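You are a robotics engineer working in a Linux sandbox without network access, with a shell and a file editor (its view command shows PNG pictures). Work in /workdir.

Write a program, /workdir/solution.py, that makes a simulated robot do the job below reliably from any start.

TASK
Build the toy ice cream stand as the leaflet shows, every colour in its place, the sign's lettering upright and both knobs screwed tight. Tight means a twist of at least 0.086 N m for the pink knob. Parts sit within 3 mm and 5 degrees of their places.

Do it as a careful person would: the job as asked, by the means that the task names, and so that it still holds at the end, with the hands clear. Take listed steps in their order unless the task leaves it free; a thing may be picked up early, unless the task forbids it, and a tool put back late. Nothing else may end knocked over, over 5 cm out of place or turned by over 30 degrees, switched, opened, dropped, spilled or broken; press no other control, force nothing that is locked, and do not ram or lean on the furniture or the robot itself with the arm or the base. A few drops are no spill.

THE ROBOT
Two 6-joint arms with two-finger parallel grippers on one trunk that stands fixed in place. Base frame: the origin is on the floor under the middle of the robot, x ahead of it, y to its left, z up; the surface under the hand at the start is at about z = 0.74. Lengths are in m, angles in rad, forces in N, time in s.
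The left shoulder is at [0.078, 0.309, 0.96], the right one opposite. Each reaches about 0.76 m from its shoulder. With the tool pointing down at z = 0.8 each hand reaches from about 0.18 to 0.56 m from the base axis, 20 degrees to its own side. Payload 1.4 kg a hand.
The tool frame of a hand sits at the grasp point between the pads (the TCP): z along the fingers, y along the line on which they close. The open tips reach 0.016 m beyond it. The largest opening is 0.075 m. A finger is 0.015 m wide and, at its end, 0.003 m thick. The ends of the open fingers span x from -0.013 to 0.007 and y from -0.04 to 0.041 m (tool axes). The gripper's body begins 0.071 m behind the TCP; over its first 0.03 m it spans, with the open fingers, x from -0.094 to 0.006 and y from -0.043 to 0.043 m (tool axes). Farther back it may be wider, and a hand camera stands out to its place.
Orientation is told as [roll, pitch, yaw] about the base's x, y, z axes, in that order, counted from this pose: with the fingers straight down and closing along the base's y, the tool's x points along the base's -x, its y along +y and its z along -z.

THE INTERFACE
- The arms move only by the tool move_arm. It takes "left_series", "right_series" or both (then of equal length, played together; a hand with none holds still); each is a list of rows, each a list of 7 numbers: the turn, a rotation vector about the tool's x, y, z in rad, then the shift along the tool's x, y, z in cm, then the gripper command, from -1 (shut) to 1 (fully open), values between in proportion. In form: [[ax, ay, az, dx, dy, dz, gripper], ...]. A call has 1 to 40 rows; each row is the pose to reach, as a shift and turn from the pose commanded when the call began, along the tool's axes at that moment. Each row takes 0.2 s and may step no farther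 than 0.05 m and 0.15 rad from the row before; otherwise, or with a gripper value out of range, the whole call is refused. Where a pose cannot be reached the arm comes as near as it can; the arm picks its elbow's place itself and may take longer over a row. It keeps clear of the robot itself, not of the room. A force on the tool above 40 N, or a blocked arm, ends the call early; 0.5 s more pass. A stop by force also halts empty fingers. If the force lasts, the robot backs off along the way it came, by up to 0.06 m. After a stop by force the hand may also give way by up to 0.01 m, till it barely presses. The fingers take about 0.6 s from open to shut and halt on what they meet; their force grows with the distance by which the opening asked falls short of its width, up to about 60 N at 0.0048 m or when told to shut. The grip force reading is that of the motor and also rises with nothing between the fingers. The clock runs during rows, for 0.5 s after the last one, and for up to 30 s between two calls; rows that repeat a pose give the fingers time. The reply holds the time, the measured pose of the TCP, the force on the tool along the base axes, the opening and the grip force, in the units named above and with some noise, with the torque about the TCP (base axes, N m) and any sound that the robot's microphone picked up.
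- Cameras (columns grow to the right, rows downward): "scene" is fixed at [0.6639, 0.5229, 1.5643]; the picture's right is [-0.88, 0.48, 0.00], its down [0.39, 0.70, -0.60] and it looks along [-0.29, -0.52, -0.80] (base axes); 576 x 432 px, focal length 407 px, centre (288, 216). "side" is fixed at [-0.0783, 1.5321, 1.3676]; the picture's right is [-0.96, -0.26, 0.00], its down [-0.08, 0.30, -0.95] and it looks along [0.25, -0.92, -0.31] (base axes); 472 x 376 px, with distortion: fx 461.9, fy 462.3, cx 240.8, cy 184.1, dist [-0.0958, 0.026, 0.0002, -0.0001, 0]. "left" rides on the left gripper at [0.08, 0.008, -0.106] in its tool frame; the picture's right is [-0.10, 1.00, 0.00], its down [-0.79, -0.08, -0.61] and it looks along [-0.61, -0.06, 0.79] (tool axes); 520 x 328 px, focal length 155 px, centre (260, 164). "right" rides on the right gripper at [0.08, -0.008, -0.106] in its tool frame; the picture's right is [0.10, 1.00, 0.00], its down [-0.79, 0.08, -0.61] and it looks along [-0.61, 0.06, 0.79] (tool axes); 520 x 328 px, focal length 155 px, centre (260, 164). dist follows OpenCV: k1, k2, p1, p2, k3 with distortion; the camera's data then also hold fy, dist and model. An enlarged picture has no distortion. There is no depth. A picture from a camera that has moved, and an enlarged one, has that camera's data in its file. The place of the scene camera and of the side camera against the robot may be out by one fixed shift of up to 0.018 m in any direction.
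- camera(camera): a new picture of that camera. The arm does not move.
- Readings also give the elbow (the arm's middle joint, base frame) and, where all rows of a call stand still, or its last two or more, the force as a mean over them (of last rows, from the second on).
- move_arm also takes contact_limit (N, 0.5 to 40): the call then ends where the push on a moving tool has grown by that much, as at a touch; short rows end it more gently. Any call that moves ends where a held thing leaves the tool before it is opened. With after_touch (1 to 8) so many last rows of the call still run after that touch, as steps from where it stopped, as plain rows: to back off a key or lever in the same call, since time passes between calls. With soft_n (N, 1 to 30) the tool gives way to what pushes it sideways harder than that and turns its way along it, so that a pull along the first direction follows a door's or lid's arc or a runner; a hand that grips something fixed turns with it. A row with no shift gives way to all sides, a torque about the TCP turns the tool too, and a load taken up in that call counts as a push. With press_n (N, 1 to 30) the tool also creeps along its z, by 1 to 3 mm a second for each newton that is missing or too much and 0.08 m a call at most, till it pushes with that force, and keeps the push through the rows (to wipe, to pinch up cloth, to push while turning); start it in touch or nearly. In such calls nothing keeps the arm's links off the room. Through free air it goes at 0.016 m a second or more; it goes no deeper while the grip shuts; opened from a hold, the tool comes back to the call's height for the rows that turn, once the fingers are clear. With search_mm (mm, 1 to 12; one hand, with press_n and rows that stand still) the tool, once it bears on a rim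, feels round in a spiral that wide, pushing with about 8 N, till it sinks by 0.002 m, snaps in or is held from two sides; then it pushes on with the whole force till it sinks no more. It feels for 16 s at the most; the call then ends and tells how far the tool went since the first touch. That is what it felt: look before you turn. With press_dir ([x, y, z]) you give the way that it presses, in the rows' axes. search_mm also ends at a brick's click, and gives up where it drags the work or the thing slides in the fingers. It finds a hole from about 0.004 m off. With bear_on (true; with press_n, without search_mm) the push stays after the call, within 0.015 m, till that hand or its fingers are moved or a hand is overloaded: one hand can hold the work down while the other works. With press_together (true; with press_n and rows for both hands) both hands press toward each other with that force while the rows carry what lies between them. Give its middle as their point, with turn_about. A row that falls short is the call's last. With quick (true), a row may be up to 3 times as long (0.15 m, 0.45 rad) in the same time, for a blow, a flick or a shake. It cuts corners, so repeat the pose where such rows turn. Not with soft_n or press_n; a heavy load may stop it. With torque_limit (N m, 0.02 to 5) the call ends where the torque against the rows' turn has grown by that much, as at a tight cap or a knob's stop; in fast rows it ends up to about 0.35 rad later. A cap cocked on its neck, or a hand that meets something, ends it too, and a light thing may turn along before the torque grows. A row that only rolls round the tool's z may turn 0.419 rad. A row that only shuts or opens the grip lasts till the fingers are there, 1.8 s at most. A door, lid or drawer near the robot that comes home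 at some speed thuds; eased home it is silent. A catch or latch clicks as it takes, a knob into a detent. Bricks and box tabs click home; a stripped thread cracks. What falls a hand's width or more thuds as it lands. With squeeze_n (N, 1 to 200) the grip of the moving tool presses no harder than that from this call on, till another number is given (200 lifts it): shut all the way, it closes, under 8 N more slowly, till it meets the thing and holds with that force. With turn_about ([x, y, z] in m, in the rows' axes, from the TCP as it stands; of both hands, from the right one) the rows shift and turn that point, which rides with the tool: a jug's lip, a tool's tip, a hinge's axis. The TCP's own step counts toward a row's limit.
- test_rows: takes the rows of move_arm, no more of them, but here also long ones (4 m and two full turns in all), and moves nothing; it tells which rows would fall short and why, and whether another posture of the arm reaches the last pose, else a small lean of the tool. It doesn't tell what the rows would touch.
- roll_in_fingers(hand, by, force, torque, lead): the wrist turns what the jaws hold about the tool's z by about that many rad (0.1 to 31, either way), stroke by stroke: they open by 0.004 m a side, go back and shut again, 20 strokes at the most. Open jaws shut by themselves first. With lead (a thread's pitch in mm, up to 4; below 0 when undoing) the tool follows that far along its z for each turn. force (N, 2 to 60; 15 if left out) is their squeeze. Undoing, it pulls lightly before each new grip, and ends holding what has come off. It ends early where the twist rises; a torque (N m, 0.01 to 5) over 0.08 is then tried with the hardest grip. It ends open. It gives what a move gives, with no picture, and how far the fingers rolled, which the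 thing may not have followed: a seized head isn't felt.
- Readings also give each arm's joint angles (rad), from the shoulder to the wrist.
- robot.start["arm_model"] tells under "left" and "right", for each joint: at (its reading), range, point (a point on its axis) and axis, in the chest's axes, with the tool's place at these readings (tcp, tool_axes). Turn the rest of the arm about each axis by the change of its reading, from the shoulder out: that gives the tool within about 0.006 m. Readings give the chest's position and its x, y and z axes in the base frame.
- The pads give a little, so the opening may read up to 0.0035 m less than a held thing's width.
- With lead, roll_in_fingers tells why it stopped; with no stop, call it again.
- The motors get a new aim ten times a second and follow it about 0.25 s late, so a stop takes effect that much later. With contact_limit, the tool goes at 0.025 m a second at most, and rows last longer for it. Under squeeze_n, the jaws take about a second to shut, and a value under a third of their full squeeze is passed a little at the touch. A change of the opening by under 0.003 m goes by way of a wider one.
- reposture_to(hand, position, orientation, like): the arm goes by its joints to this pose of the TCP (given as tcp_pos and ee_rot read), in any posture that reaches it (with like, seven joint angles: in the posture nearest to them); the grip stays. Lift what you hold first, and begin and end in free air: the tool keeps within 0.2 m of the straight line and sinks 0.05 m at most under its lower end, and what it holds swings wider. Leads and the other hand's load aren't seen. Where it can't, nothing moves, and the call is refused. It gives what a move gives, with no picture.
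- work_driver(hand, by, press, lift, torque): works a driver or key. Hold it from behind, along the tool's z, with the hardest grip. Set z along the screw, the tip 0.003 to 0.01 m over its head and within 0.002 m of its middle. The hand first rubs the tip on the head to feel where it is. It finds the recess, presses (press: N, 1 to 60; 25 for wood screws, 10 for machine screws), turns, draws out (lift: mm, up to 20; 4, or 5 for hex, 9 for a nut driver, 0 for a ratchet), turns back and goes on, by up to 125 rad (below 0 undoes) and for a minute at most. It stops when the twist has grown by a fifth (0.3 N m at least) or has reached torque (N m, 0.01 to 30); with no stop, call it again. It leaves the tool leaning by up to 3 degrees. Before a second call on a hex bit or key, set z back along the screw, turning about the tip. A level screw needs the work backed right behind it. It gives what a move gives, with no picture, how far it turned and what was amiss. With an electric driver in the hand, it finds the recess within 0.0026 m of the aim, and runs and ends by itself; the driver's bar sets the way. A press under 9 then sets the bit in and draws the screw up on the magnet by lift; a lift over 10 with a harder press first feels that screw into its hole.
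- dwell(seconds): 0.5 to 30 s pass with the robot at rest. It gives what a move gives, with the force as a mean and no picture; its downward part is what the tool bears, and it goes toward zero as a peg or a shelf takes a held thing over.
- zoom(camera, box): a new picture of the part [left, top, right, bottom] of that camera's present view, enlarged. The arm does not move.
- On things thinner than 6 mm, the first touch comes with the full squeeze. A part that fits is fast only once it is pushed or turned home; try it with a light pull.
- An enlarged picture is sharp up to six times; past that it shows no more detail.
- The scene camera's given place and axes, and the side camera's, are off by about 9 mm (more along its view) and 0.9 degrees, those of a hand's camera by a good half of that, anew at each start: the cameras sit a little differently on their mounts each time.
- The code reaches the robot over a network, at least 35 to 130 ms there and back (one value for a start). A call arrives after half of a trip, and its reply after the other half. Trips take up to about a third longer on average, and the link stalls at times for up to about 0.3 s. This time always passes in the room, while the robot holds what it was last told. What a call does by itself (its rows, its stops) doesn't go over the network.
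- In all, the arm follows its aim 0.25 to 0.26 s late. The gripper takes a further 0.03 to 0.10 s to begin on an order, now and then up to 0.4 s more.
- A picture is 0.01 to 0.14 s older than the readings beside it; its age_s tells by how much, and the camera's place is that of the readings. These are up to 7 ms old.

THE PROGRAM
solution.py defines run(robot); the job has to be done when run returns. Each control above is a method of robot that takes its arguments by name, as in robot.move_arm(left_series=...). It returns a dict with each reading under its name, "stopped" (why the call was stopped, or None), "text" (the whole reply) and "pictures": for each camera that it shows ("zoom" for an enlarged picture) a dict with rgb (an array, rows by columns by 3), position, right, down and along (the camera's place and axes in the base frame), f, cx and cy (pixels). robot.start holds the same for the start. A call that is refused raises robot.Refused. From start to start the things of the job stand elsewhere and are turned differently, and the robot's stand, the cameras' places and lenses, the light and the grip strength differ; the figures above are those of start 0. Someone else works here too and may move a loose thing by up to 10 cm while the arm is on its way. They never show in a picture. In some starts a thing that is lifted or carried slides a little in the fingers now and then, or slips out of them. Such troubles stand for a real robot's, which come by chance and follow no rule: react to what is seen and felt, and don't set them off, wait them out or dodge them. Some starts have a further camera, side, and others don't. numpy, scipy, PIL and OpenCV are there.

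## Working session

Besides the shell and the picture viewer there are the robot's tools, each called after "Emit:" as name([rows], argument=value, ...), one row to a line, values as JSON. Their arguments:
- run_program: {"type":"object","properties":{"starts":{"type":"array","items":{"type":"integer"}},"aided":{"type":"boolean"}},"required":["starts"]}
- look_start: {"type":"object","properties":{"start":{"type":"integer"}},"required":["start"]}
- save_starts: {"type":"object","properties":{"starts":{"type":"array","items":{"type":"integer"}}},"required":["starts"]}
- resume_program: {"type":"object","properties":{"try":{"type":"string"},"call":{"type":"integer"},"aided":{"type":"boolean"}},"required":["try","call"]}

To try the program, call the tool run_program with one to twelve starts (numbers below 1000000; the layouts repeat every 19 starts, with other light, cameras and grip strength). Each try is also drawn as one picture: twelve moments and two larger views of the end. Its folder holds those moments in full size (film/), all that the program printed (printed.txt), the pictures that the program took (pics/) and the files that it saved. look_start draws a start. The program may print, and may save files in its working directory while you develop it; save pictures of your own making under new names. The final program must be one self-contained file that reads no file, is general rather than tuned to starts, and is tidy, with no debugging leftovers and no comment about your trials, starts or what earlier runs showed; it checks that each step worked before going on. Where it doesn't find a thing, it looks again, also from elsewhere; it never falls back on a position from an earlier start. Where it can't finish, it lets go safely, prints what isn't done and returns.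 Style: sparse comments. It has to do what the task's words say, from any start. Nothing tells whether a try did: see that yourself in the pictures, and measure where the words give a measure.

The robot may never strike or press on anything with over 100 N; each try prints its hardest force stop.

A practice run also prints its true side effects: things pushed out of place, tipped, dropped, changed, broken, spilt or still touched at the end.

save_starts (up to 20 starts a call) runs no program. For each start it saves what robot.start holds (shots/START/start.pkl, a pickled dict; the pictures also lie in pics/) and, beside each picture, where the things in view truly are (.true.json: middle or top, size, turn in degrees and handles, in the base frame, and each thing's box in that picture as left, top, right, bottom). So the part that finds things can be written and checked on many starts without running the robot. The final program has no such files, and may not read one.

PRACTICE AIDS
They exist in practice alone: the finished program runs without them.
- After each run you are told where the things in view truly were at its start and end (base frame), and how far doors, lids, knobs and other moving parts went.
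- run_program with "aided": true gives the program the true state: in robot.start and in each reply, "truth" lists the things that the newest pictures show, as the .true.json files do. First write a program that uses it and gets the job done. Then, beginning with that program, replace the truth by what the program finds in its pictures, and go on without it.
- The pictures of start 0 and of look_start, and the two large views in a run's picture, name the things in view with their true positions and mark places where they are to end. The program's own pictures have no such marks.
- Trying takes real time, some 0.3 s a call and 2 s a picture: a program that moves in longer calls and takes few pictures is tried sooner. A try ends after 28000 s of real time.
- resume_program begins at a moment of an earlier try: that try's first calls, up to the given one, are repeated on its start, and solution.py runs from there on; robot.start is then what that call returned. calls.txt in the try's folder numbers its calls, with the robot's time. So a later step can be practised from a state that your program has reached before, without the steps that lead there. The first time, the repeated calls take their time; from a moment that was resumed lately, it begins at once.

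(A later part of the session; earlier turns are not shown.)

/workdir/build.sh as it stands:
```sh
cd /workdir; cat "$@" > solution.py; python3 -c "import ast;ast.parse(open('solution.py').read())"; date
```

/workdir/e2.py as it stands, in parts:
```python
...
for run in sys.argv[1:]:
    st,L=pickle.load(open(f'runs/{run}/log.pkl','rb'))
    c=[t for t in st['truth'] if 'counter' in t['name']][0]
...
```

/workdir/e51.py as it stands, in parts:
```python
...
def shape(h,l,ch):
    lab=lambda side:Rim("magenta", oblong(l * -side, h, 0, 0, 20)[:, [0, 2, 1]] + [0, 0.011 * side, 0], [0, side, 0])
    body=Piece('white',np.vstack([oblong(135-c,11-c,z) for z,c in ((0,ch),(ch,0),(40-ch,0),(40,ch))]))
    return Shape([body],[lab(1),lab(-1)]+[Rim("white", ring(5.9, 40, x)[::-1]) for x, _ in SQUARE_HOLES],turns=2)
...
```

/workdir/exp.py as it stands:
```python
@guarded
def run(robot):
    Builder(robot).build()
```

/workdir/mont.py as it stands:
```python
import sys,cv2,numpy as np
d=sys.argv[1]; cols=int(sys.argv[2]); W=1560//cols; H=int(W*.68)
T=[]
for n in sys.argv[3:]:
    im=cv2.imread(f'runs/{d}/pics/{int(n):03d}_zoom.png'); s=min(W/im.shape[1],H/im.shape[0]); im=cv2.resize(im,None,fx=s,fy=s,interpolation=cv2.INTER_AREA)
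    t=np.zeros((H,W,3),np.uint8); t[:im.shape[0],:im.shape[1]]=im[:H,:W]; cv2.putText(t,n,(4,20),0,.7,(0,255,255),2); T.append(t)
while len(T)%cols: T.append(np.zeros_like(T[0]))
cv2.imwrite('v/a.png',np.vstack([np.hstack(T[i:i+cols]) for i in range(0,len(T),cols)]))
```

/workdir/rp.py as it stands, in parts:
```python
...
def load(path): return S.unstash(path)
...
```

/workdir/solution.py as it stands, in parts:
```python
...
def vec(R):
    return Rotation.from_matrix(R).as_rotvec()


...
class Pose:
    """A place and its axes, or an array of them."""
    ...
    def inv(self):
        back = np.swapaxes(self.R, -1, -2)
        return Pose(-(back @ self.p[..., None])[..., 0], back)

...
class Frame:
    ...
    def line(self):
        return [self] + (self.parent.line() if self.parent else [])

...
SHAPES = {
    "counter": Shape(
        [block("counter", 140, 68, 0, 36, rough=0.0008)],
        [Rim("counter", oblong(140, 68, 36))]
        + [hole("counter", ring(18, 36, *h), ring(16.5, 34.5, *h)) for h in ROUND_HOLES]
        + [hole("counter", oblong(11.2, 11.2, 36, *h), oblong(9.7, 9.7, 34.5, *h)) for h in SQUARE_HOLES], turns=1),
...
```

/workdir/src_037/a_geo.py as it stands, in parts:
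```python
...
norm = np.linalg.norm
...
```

```bash
cd /workdir; python3 mont.py 037_start2099 2 571 572 574 575 583 584; grep -n "^\[5\(22\|5[0-3]\) " runs/037_start2099/dbg.txt | cut -c1-250
```

```text
329:[522 522]   look post:0.96[97, 137] counter:0.98[47, 212] pink:0.93[5, 36] cone:0.80[0, 16] hand [ 0.2025 -0.9639  0.1528 -0.8456 -0.6929 -0.2424]
330:[522 522]   confirm [    0.9     0.1     0.4    -0.6    -7.3 -3128.9]
331:[522 522] STASH m16 call 522
332:[522 522] choose post right 4.1 tilt 40 grip [  0.   0. 140.] lean 0.00  [ 0.5 -0.2  0.8]
333:[522 522] travel right 0.018 [array([0.406, 0.069, 0.955]), array([ 0.435, -0.18 ,  0.957]), array([ 0.509, -0.291,  0.949]), array([ 0.529, -0.29 ,  0.927])]
347:[553 557]   look post:0.98[104, 138, 95] counter:0.94[48, 67, 196] blue:0.92[8, 12, 31] cone:0.86[0, 8, 10] hand [ 0.12   -0.5487  0.3183  0.0524 -0.6789  0.2386]
348:[553 557]   confirm [  0.4   0.6  -0.2   0.6  -0.5 -14.9]
349:[553 557] STASH m17 call 553
350:[553 557] choose sign left 3.2 tilt 40 grip [30. -0. 22.] lean 0.00  [ 0.5 -0.   0.9]
351:[553 557] travel right 0.018 [array([ 0.372, -0.217,  0.974]), array([ 0.24, -0.42,  1.  ])][ WARN:0@0.025] global loadsave.cpp:275 findDecoder imread_('runs/037_start2099/pics/575_zoom.png'): can't open/read file: check file path/integrity
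Traceback (most recent call last):
  File "/workdir/mont.py", line 5, in <module>
    im=cv2.imread(f'runs/{d}/pics/{int(n):03d}_zoom.png'); s=min(W/im.shape[1],H/im.shape[0]); im=cv2.resize(im,None,fx=s,fy=s,interpolation=cv2.INTER_AREA)
                                                                   ^^^^^^^^
AttributeError: 'NoneType' object has no attribute 'shape'
```

View /workdir/v/a.png

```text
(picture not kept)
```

```bash
cd /workdir; python3 - <<'E'
import pickle,cv2,numpy as np
log,views=pickle.load(open('runs/037_start2099/log.pkl','rb'))
V=[v for v in views if 565<=v['n']<=584]
print([(v['n'],v['cam']) for v in V])
T=[]
for v in V:
    if v['n'] in (567,572,574,575,583,584):
        im=cv2.imdecode(v['rgb'],1)[:,:,::-1]; s=min(780/im.shape[1],560/im.shape[0]); im=cv2.resize(im,None,fx=s,fy=s)
        t=np.zeros((560,780,3),np.uint8); t[:im.shape[0],:im.shape[1]]=im[:560,:780]; T.append(t)
cv2.imwrite('v/a.png',np.vstack([np.hstack(T[i:i+2]) for i in range(0,6,2)]))
for i in range(572,582):
    n,k,r=log[i]
    if n=='move_arm': print(i+1,r['left_tcp_pos'],r['left_ee_rot'],r['left_force'],r['left_torque'],r['left_width'])
E
cat rp.py | head -60
```

```text
[(565, 'left'), (566, 'left'), (567, 'scene'), (570, 'left'), (571, 'left'), (572, 'scene'), (574, 'left'), (575, 'scene'), (582, 'left'), (583, 'scene'), (584, 'side')]
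573 [0.4717, -0.0079, 1.0056] [-0.002, -0.745, -1.417] [2.6, 0.0, -0.6] [0.05, 0.01, -0.02] 0.0218
576 [0.4707, -0.0071, 0.9868] [0.007, -0.74, -1.419] [1.1, -1.2, -0.4] [0.1, 0.02, -0.03] 0.0218
577 [0.4685, -0.0085, 0.9719] [0.007, -0.74, -1.419] [1.2, -1.9, 0.2] [0.06, 0.04, 0.01] 0.0218
578 [0.4686, -0.0077, 0.9604] [0.004, -0.745, -1.412] [6.4, -3.3, -0.5] [0.15, 0.06, 0.01] 0.0218
579 [0.4686, -0.0092, 0.9466] [0.007, -0.747, -1.415] [0.2, 0.6, 0.6] [0.05, 0.0, 0.01] 0.0218
580 [0.4706, -0.0107, 0.9476] [0.021, -0.754, -1.424] [1.6, 0.1, -0.1] [0.07, 0.03, 0.04] 0.0345
581 [0.4691, -0.0106, 0.9955] [0.03, -0.764, -1.435] [-4.9, 2.4, -2.6] [-0.01, -0.12, 0.01] 0.0345
"""offline helpers: load a stash"""
import pickle, sys, numpy as np, types
import solution as S
from solution import *
class Fake:
    n=0;t=0;f=sys.stdout;Refused=ValueError
    def keep(*a): pass
S.robot_debug=Fake(); S.Tester=S.Builder
np.set_printoptions(precision=4,suppress=True,linewidth=200)
def load(path): return S.unstash(path)
def reading(r,side): return Pose(r[side+'_tcp_pos'],Rotation.from_euler('xyz',r[side+'_ee_rot']).as_matrix()@DOWNWARD)
```

View /workdir/v/a.png

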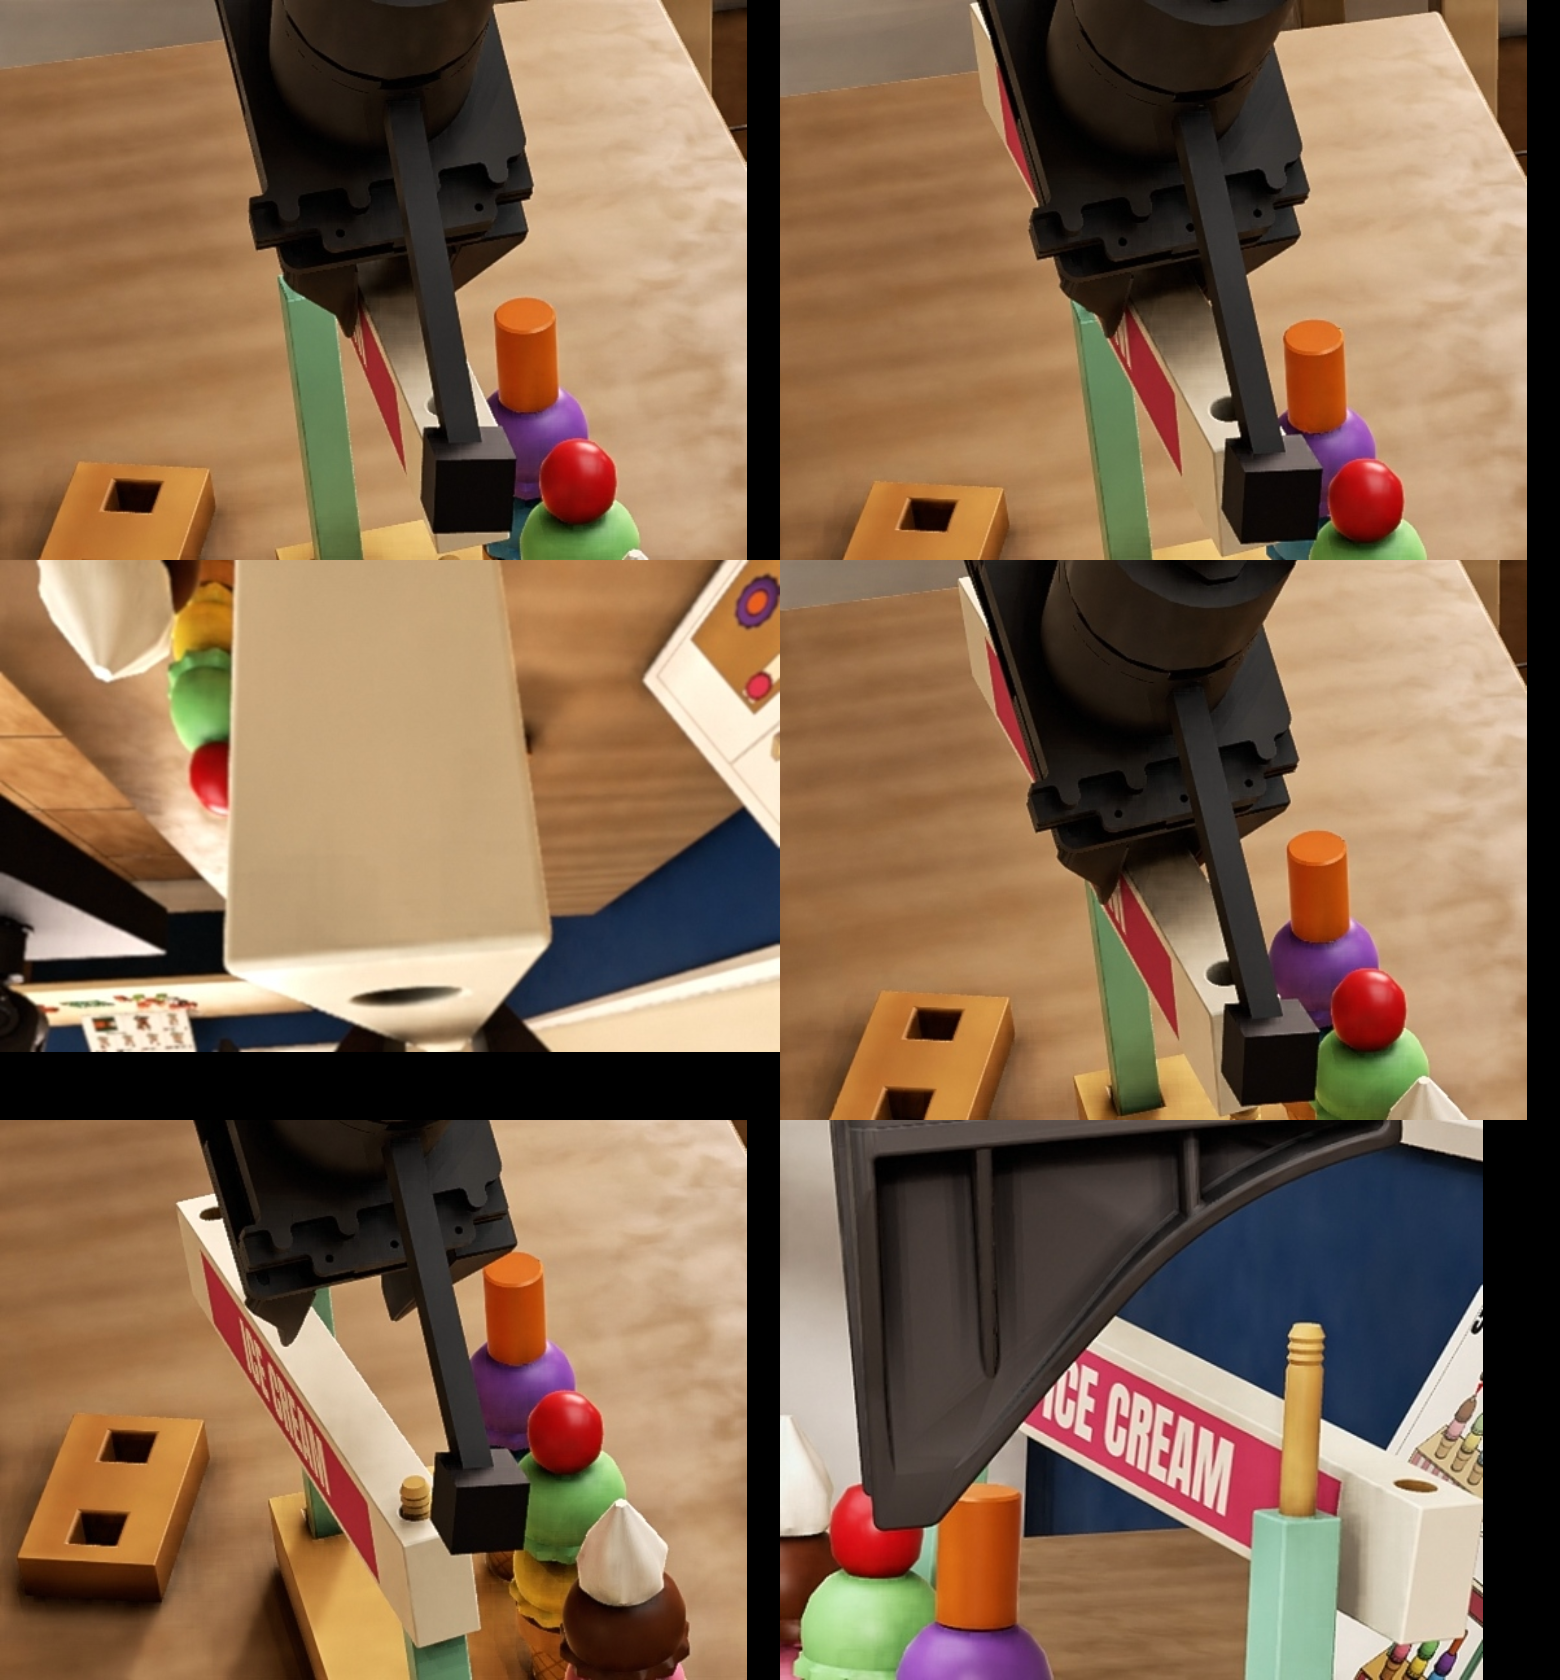

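```bash
cd /workdir; bash build.sh src/[a-w]_*.py src/x_dev.py exp.py; cp solution.py devsol.py; cp final_036.py solution.py; sed -i 's/import solution as S/import devsol as S/; s/from solution import/from devsol import/' rp.py; cat > e59.py <<'E'
from rp import *
import cv2
run=sys.argv[1]; ns=[int(a) for a in sys.argv[3:]]; kinds=sys.argv[2].split(',')
log,views=pickle.load(open(f'runs/{run}/log.pkl','rb'))
T=[]
for v in views:
    if v['n'] in ns:
        im=cv2.imdecode(v['rgb'],1)[:,:,::-1]; s=min(780/im.shape[1],560/im.shape[0]); im=cv2.resize(im,None,fx=s,fy=s)
        cam=Pose(*v['est'])
        for kind,p,R in v['things']:
            if kind in kinds:
                print(v['n'],v['cam'],kind,p,vec(R))
                for piece in SHAPES[kind].pieces:
                    lo,hi=piece.vertices.min(0),piece.vertices.max(0)
                    C=np.array([[x,y,z] for x in (lo[0],hi[0]) for y in (lo[1],hi[1]) for z in (lo[2],hi[2])])
                    q=cam.inv()(Pose(p,R)(C)); u=(v['f']*q[:,:2]/q[:,2:]+v['c']+.5)*s
                    for i in range(8):
                        for b in (1,2,4):
                            if not i&b and q[i,2]>.01 and q[i|b,2]>.01: cv2.line(im,tuple(np.int32(u[i]*16)),tuple(np.int32(u[i|b]*16)),(0,255,0),1,16,4)
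        t=np.zeros((560,780,3),np.uint8); t[:im.shape[0],:im.shape[1]]=im[:560,:780]; cv2.putText(t,str(v['n']),(4,20),0,.7,(0,255,255),2); T.append(t)
if len(T)%2: T.append(0*T[0])
cv2.imwrite('v/a.png',np.vstack([np.hstack(T[i:i+2]) for i in range(0,len(T),2)]))
E
python3 e59.py 037_start2099 sign,post 560 572 574 575 583 584
```

```text
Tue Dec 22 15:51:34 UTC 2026
560 left sign [ 0.284  -0.0282  0.7399] [-0.0022 -0.0038  1.569 ]
560 left post [ 0.4671 -0.1608  0.7578] [ 0.0009 -0.     -1.5345]
560 left post [0.4555 0.0743 0.7584] [-0.0033  0.0041  1.6347]
572 scene sign [ 0.4605 -0.0408  0.9964] [-0.0034 -0.0058  1.6291]
572 scene post [ 0.4675 -0.1608  0.7578] [ 0.0001  0.0011 -1.5358]
572 scene post [0.4555 0.0743 0.7584] [-0.0033  0.0041  1.6347]
574 left sign [ 0.4644 -0.0427  0.9767] [0.0004 0.003  1.6181]
574 left post [ 0.4676 -0.1608  0.7578] [ 0.001   0.0001 -1.5371]
574 left post [0.4555 0.0743 0.7584] [-0.0033  0.0041  1.6347]
575 scene sign [ 0.463  -0.0422  0.9774] [-0.0014  0.0031  1.6193]
575 scene post [ 0.4676 -0.1608  0.7578] [ 0.001   0.0001 -1.5371]
575 scene post [0.4555 0.0743 0.7584] [-0.0033  0.0041  1.6347]
583 scene sign [ 0.461  -0.0428  0.918 ] [0.    0.    1.617]
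583 scene post [ 0.467  -0.1608  0.7578] [ 0.0023 -0.0012 -1.5434]
583 scene post [0.4555 0.0743 0.7584] [-0.0033  0.0041  1.6347]
584 side sign [ 0.461  -0.0428  0.918 ] [0.    0.    1.617]
584 side post [ 0.467  -0.1608  0.7578] [ 0.0023 -0.0012 -1.5434]
584 side post [0.4555 0.0743 0.7584] [-0.0033  0.0041  1.6347]
```

View /workdir/v/a.png

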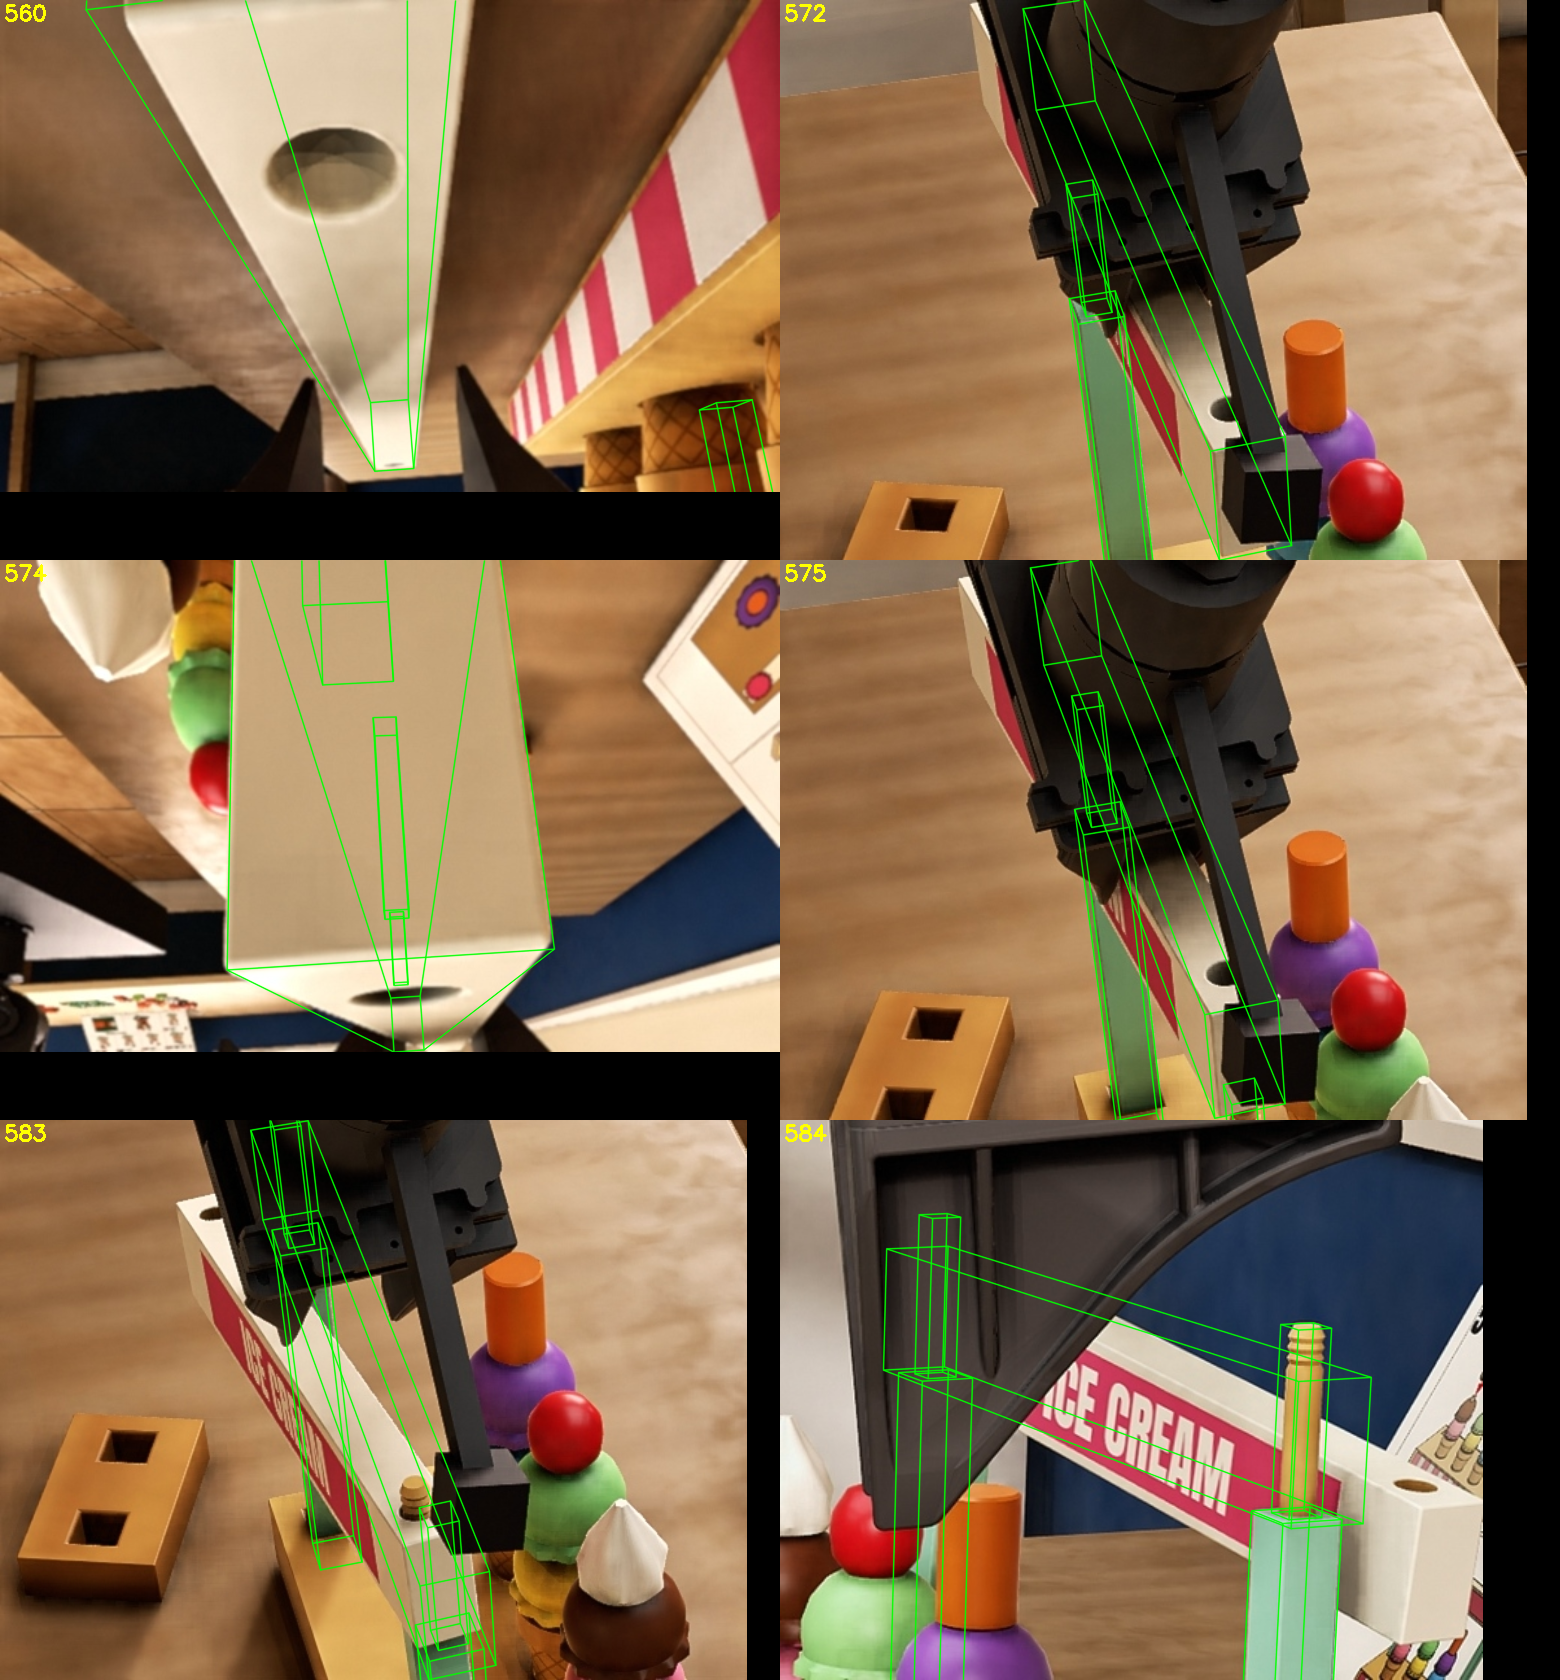

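```bash
cd /workdir; cat > e60.py <<'E'
from rp import *
import glob,re,os
np.set_printoptions(precision=1,suppress=True)
for d in sorted(glob.glob('runs/03[2-7]_*')):
    if not os.path.exists(d+'/log.pkl'): continue
    L=open(d+'/dbg.txt').read().splitlines()
    try:
        i=next(k for k,l in enumerate(L) if 'choose '+sys.argv[1] in l and 'RELAY' not in l)
        a=next(int(l[1:].split()[0]) for l in L[i:] if ' width' in l); b=next(int(l[1:].split()[0]) for l in L[i:] if ' home' in l)
    except StopIteration: continue
    log,views=pickle.load(open(d+'/log.pkl','rb')); side=L[i].split()[4]
    print(d,L[i][:70]); first=None; last=None
    for v in views:
        if a<v['n']<b and v['cam']==side:
            H=Pose(*v['arms'][side][:2]); k,p,R=min((t for t in v['things'] if t[0]==sys.argv[1]),key=lambda t:norm(t[1][:2]-H.p[:2])); loc=H.inv()*Pose(p,R)
            first=first or loc; e=first.inv()*loc; x=np.r_[e.p,vec(e.R)]*1000
            if last is None or norm(x-last)>.01: print('   ',v['n'],x,' y axis in tool',loc.R[:,1]*1000)
            last=x
E
python3 e60.py sign; cat src/c_view.py | sed -n 150,262p
```

```text
runs/032_start2020 [472 809] choose sign left 3.8 tilt 30 grip [ 0.  0. 22.] lean 0.00  [
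    484 [0. 0. 0. 0. 0. 0.]  y axis in tool [   -3.3 -1000.      6.4]
    489 [ 0.9  1.1 -1.   3.7  2.6 -1.1]  y axis in tool [   -4.3 -1000.      2.6]
runs/032_start2023 [480 777] choose sign left 2.8 tilt 35 grip [-30.   0.  22.] lean 0.00
    494 [0. 0. 0. 0. 0. 0.]  y axis in tool [   -2.5 -1000.      3.1]
    499 [  2.   -0.4   2.  -10.9  -5.4  -0.3]  y axis in tool [   4.  -999.9   11.9]
runs/032_start2025 [472 874] choose sign right 3.8 tilt 30 grip [ 0.  0. 22.] lean 0.00  
    482 [0. 0. 0. 0. 0. 0.]  y axis in tool [   0.2 1000.    -1.3]
    488 [-1.   3.5 -0.1 93.2  8.6  1.5]  y axis in tool [-45.2 995.6 -82.5]
    493 [-0.9  3.6  0.1 96.   8.1  2.1]  y axis in tool [-46.1 995.3 -85.3]
runs/032_start2027 [531 863] choose sign left 2.2 tilt 35 grip [ 0.  0. 22.] lean 0.27  [
    542 [0. 0. 0. 0. 0. 0.]  y axis in tool [   -1.9 -1000.      3.1]
    547 [  1.6   4.2   1.1 117.6   4.4   5.3]  y axis in tool [ -73.3 -993.2  -90.1]
    552 [  1.5   3.8   1.2 101.8   4.4   3.6]  y axis in tool [ -62.9 -994.9  -78.2]
runs/032_start2029 [468 812] choose sign right 3.7 tilt 30 grip [ 0.  0. 22.] lean 0.00  
    479 [0. 0. 0. 0. 0. 0.]  y axis in tool [   0.3 1000.    -1.4]
    484 [ 0.2 -0.1  2.2 -6.5 -2.4 -1.8]  y axis in tool [   2.  1000.     5.2]
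runs/032_start2068 [607 938] choose sign right 2.0 tilt 50 grip [ 0.  0. 22.] lean 0.00  
    618 [0. 0. 0. 0. 0. 0.]  y axis in tool [  -7.5 1000.    -2.1]
    623 [  1.6   0.8  -0.3 -23.4 -13.4  -3.8]  y axis in tool [  7.8 999.8  16. ]
runs/033_start2031 [692 1051] choose sign right 2.2 tilt 35 grip [ 0.  0. 22.] lean 0.27 
    703 [0. 0. 0. 0. 0. 0.]  y axis in tool [  -2.5 1000.     0.9]
    707 [ -0.3   0.3   3.2  -0.8  -4.8 -13.7]  y axis in tool [-13.3 999.9   9.4]
runs/033_start2033 [556 870] choose sign left 2.1 tilt 45 grip [30. -0. 22.] lean 0.15  [
    568 [0. 0. 0. 0. 0. 0.]  y axis in tool [ -14.7 -999.9   -7. ]
    573 [  0.9  -0.3   0.3 -18.5  -5.6  11.1]  y axis in tool [  -9.1 -999.9   13.8]
runs/033_start2034 [499 911] choose sign left 2.1 tilt 50 grip [30. -0. 22.] lean 0.00  [
    511 [0. 0. 0. 0. 0. 0.]  y axis in tool [    1.5 -1000.     -3.4]
    515 [-0.7 -0.1 -0.4  0.  -6.   3.6]  y axis in tool [   -0.8 -1000.     -0.7]
runs/033_start2035 [487 880] choose sign left 3.3 tilt 35 grip [30. -0. 22.] lean 0.00  [
    500 [0. 0. 0. 0. 0. 0.]  y axis in tool [   -0.7 -1000.      2. ]
    504 [ 0.7  0.2  0.3  6.5 -0.5  4.7]  y axis in tool [   -8.2 -1000.     -0.7]
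runs/033_start2038 [461 847] choose sign left -0.2 tilt 55 grip [60. -0. 30.] lean 0.00  
    473 [0. 0. 0. 0. 0. 0.]  y axis in tool [   -0.6 -1000.      0.5]
    476 [-1.2 -0.4  1.7 -0.9  0.4  4.6]  y axis in tool [   -2.5 -1000.      4.8]
runs/033_start2040 [460 803] choose sign right 3.5 tilt 35 grip [ 0.  0. 22.] lean 0.00  
    471 [0. 0. 0. 0. 0. 0.]  y axis in tool [  -1.2 1000.     6.2]
    476 [-1.8  0.8  0.9  9.8 -5.7 -1.3]  y axis in tool [  -7.9 1000.    -1.1]
runs/033_start2046 [536 946] choose sign right 2.3 tilt 35 grip [ 0.  0. 22.] lean 0.27  
    546 [0. 0. 0. 0. 0. 0.]  y axis in tool [   1.  1000.     6.2]
    551 [  2.2  -0.2   1.6  -4.5 -11.  -14.2]  y axis in tool [ -8.1 999.8  18.1]
runs/037_start2092 [534 596] choose sign left 3.3 tilt 40 grip [30. -0. 22.] lean 0.00  [
    546 [0. 0. 0. 0. 0. 0.]  y axis in tool [   -6.8 -1000.     -1.7]
    551 [ 1.7  0.  -0.9 -9.6 -3.9  5.2]  y axis in tool [  -4.6 -999.9    9. ]
runs/037_start2093 [475 482] choose sign left 3.2 tilt 40 grip [30. -0. 22.] lean 0.00  [
    488 [0. 0. 0. 0. 0. 0.]  y axis in tool [   -1.4 -1000.      5.1]
    493 [-1.8  0.   1.  -1.5 -4.8  3.8]  y axis in tool [   -3.4 -1000.      8.8]
runs/037_start2096 [557 532] choose sign left 3.8 tilt 30 grip [ 0.  0. 22.] lean 0.00  [
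    569 [0. 0. 0. 0. 0. 0.]  y axis in tool [    0.6 -1000.     -0.1]
    574 [2.8 0.3 0.8 0.2 5.  1.4]  y axis in tool [   -0.7 -1000.      0.4]
runs/037_start2099 [553 557] choose sign left 3.2 tilt 40 grip [30. -0. 22.] lean 0.00  [
    565 [0. 0. 0. 0. 0. 0.]  y axis in tool [   -6.6 -1000.      4. ]
    570 [ -0.4   9.5  -3.1   2.9 -25.4 -75.4]  y axis in tool [  48.4 -997.7  -47.6]
    574 [  -0.5   13.5   -1.4    7.6  -12.1 -105.5]  y axis in tool [  68.4 -995.2  -70.3]
runs/037_start2100 [539 537] choose sign left 3.8 tilt 30 grip [ 0.  0. 22.] lean 0.00  [
    552 [0. 0. 0. 0. 0. 0.]  y axis in tool [   -5.8 -1000.      6.1]
    557 [ 0.2  0.7 -0.2 15.  -2.9 -6.4]  y axis in tool [  -7.8 -999.9  -10.1]
runs/037_start2106 [493 526] choose sign right 2.5 tilt 45 grip [-30.   0.  22.] lean 0.0
    504 [0. 0. 0. 0. 0. 0.]  y axis in tool [  -1.9 1000.    -1. ]
    509 [-0.1  0.2  1.   6.2  5.3 -1.3]  y axis in tool [  -7.2 1000.    -4.5]
runs/037_start2107 [565 537] choose sign right 2.1 tilt 20 grip [ 0.  0. 22.] lean 0.27  
    576 [0. 0. 0. 0. 0. 0.]  y axis in tool [   4.8 1000.    -3.1]
    581 [ 1.1  0.2  1.1  1.9 -3.7 -3.7]  y axis in tool [   0.6 1000.    -3.6]
runs/037_start2108 [565 538] choose sign right 2.9 tilt 35 grip [ 0.  0. 22.] lean 0.00  
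    576 [0. 0. 0. 0. 0. 0.]  y axis in tool [  -4.9 1000.    -4.1]
    581 [-1.1  0.7  0.2  7.4 -3.7 -0.9]  y axis in tool [ -9.9 999.9  -9.6]
runs/037_start2114 [568 568] choose sign left -0.2 tilt 55 grip [60. -0. 30.] lean 0.00  
    580 [0. 0. 0. 0. 0. 0.]  y axis in tool [   0.3 -999.9   11.4]
    585 [ 0.2  0.5 -1.3  7.7 -7.2 -1.3]  y axis in tool [   -5.3 -1000.      5.9]
        like = likeness(hsv, self.limits[:, None])
        inner = np.maximum(like, 0.7 * likeness(hsv, in_shade(self.limits)[:, None]))
        inner = np.maximum(np.roll(inner, 3, 1), np.roll(inner, 5, 1))
        outer = np.minimum(np.roll(like, -3, 1), np.roll(like, -5, 1))
        outer = outer * as_deep(np.roll(hsv, -4, 1), np.roll(hsv, 4, 1))
        darker = self.rims[:, None] & (grey[..., 0] < 0)
        contrast = strength ** 2 / (strength ** 2 + 4 + 30 * hsv[..., 2])
        merit = contrast * (0.15 + 0.85 * inner) * (1 - 0.75 * outer * ~darker)
        before, after = np.roll(strength, 1, 1), np.roll(strength, -1, 1)
        merit *= (strength > before) & (strength >= after) & (abs(s) <= reach[:, None]) & self.view.inside(line, 1)
        peak = s + 0.35 * (before - after) / np.minimum(before + after - 2 * strength, -1e-6)
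        best = np.argsort(-merit * np.exp(-0.5 * (s / reach[:, None]) ** 2), 1)[:, :choices]
        return np.take_along_axis(peak, best, 1), np.take_along_axis(merit, best, 1)

    def slide(self, offsets, merits, reach, blur):
        """The shift of the whole outline that puts most of it on edges, and its mean merit there."""
        steps = np.linspace(-reach, reach, 2 * int(np.clip(reach / np.median(blur), 1, 10)) + 1)
        shifts = np.stack(np.meshgrid(steps, steps), -1).reshape(-1, 2)
        k = slice(None, None, 1 + len(offsets) // 120)
        miss = np.float32((offsets[k] - (shifts @ self.normals[k].T)[..., None]) / blur[k, None])
        score = (merits[k] / (1 + miss ** 2)).max(2).mean(1) * (1 - 0.1 * (shifts ** 2).sum(1) / reach ** 2)
        return shifts[score.argmax()], score.max()


def uncertain(views, things):
    """The uncertain frames that carry these views and things."""
    frames = [frame for item in [view.frame for view in views] + list(things) for frame in item.line()]
    return [frame for frame in dict.fromkeys(frames) if frame.cov is not None]


def fit(views, things, solids=list, rounds=5, start=None, search=1.0):
    """Refines all uncertain frames of the views and things together, maybe from given starting poses.

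    Returns, for each view and thing, the number of edge points looked for and the share that was found.
    """
    frames, pairs = uncertain(views, things), list(product(views, things))
    n = 6 * len(frames)
    prior = np.diag(np.r_[np.zeros(n), np.full(len(pairs), 1 / 0.3 ** 2)])
    for k, frame in enumerate(frames):
        prior[6 * k:6 * k + 6, 6 * k:6 * k + 6] = np.linalg.inv(frame.cov)
    origin, x, wide = [f.local for f in frames], np.zeros(len(prior)), np.linalg.inv(prior)
    information, report = prior, {}
    for frame, pose in (start or {}).items():
        k, change = frames.index(frame), frame.local.inv() * pose
        x[6 * k:6 * k + 6], frame.local = np.r_[change.p, vec(change.R)], pose
    for turn in range(rounds):
        around, rows, report = solids(), [], {pair: (0, 0.0) for pair in pairs}
        for k, (view, thing) in enumerate(pairs):
            outline = Outline(view, thing, around)
            if len(outline.points) < 4:
                continue
            J = np.zeros((len(outline.points), len(x)))
            for i, frame in enumerate(frames):
                sign = (frame in thing.line()) - (frame in view.frame.line())
                if sign:
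                    J[:, 6 * i:6 * i + 6] = sign * outline.slopes(frame)
            J[:, n + k] = 1
            noise = np.hypot(0.45, outline.rough * outline.scale)
            doubt = np.sqrt(((J @ wide) * J).sum(1)) * (search * 0.45 ** turn if turn < rounds - 1 else 0)
            reach, guess = np.minimum(3 * (doubt + noise) + 1.5, 70), np.zeros(len(J))
            offsets, merits = outline.trace(reach)
            if np.median(doubt) > 2.5:
                doubt = np.minimum(doubt, 25) / 2.5
                guess = outline.normals @ outline.slide(offsets, merits, np.median(reach), noise + doubt / 2)[0]
            rows.append((J, offsets - x[n + k], merits, noise, doubt, guess, np.full(len(J), k)))
        if not rows:
            break
        J, offsets, merits, noise, doubt, guess, owner = (np.concatenate(column) for column in zip(*rows))
        for cool in (1, 0.7, 0.5, 0.35, 0.25, 0.15, 0.1):
            sd = np.hypot(1.5 * noise, doubt * cool)[:, None]
            weights = merits * np.exp(-0.5 * ((offsets - guess[:, None]) / sd) ** 2)
            total = weights.sum(1) + 1e-9
            trust = total / (total + 0.12)
            w = trust / (4 * noise ** 2 + (doubt * cool) ** 2)
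            information = prior + J.T @ (J * w[:, None])
            step = np.linalg.solve(information, J.T @ (w * (weights * offsets).sum(1) / total) - prior @ x)
            guess = J @ step
        x = x + step
        for k, frame in enumerate(frames):
            frame.local = origin[k] * Pose(x[6 * k:6 * k + 3], mat(x[6 * k + 3:6 * k + 6]))
        report.update({pairs[k]: ((owner == k).sum(), (trust[owner == k] > 0.5).mean()) for k in set(owner)})
    cov = np.linalg.inv(information)
    for k, frame in enumerate(frames):
        frame.cov = cov[6 * k:6 * k + 6, 6 * k:6 * k + 6]
    return report


def share_found(report, item):
    """The share of the outlines of a thing, or in a view, that a fit found; undecided where little shows."""
    count, share = np.array([(0, 0)] + [result for pair, result in report.items() if item in pair]).T
    return (count @ share + 1.75) / (count.sum() + 5)


def firm_fit(views, things, solids, hand):
    """Fits anew from other places of the hand while its view, the first, does not bear the fit out."""
    frames, tries = uncertain(views, things), []

    def restore(state):
        for frame, (local, cov) in zip(frames, state):
            frame.local, frame.cov = local, cov

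    before = [(frame.local, frame.cov) for frame in frames]
    for shift in np.vstack([np.zeros(3), np.eye(3), -np.eye(3)]) * 0.004:
        restore(before)
        report = fit(views, things, solids, start={hand: hand.local * Pose(shift)})
        shares = [share_found(report, view) for view in views]
        tries.append((shares[0] + np.mean(shares) + 0.2 * (not tries), report, [(f.local, f.cov) for f in frames]))
        if len(tries) > 1 or shares[0] < 0.65: say("  firm", shift, np.round(shares, 2))  #dbg
        if shares[0] > 0.65 + 0.15 * shift.any() or sum(report[views[0], thing][0] for thing in things) < 12:
            break
    _, report, after = max(tries, key=lambda tried: tried[0])
    restore(after)
    return report
```

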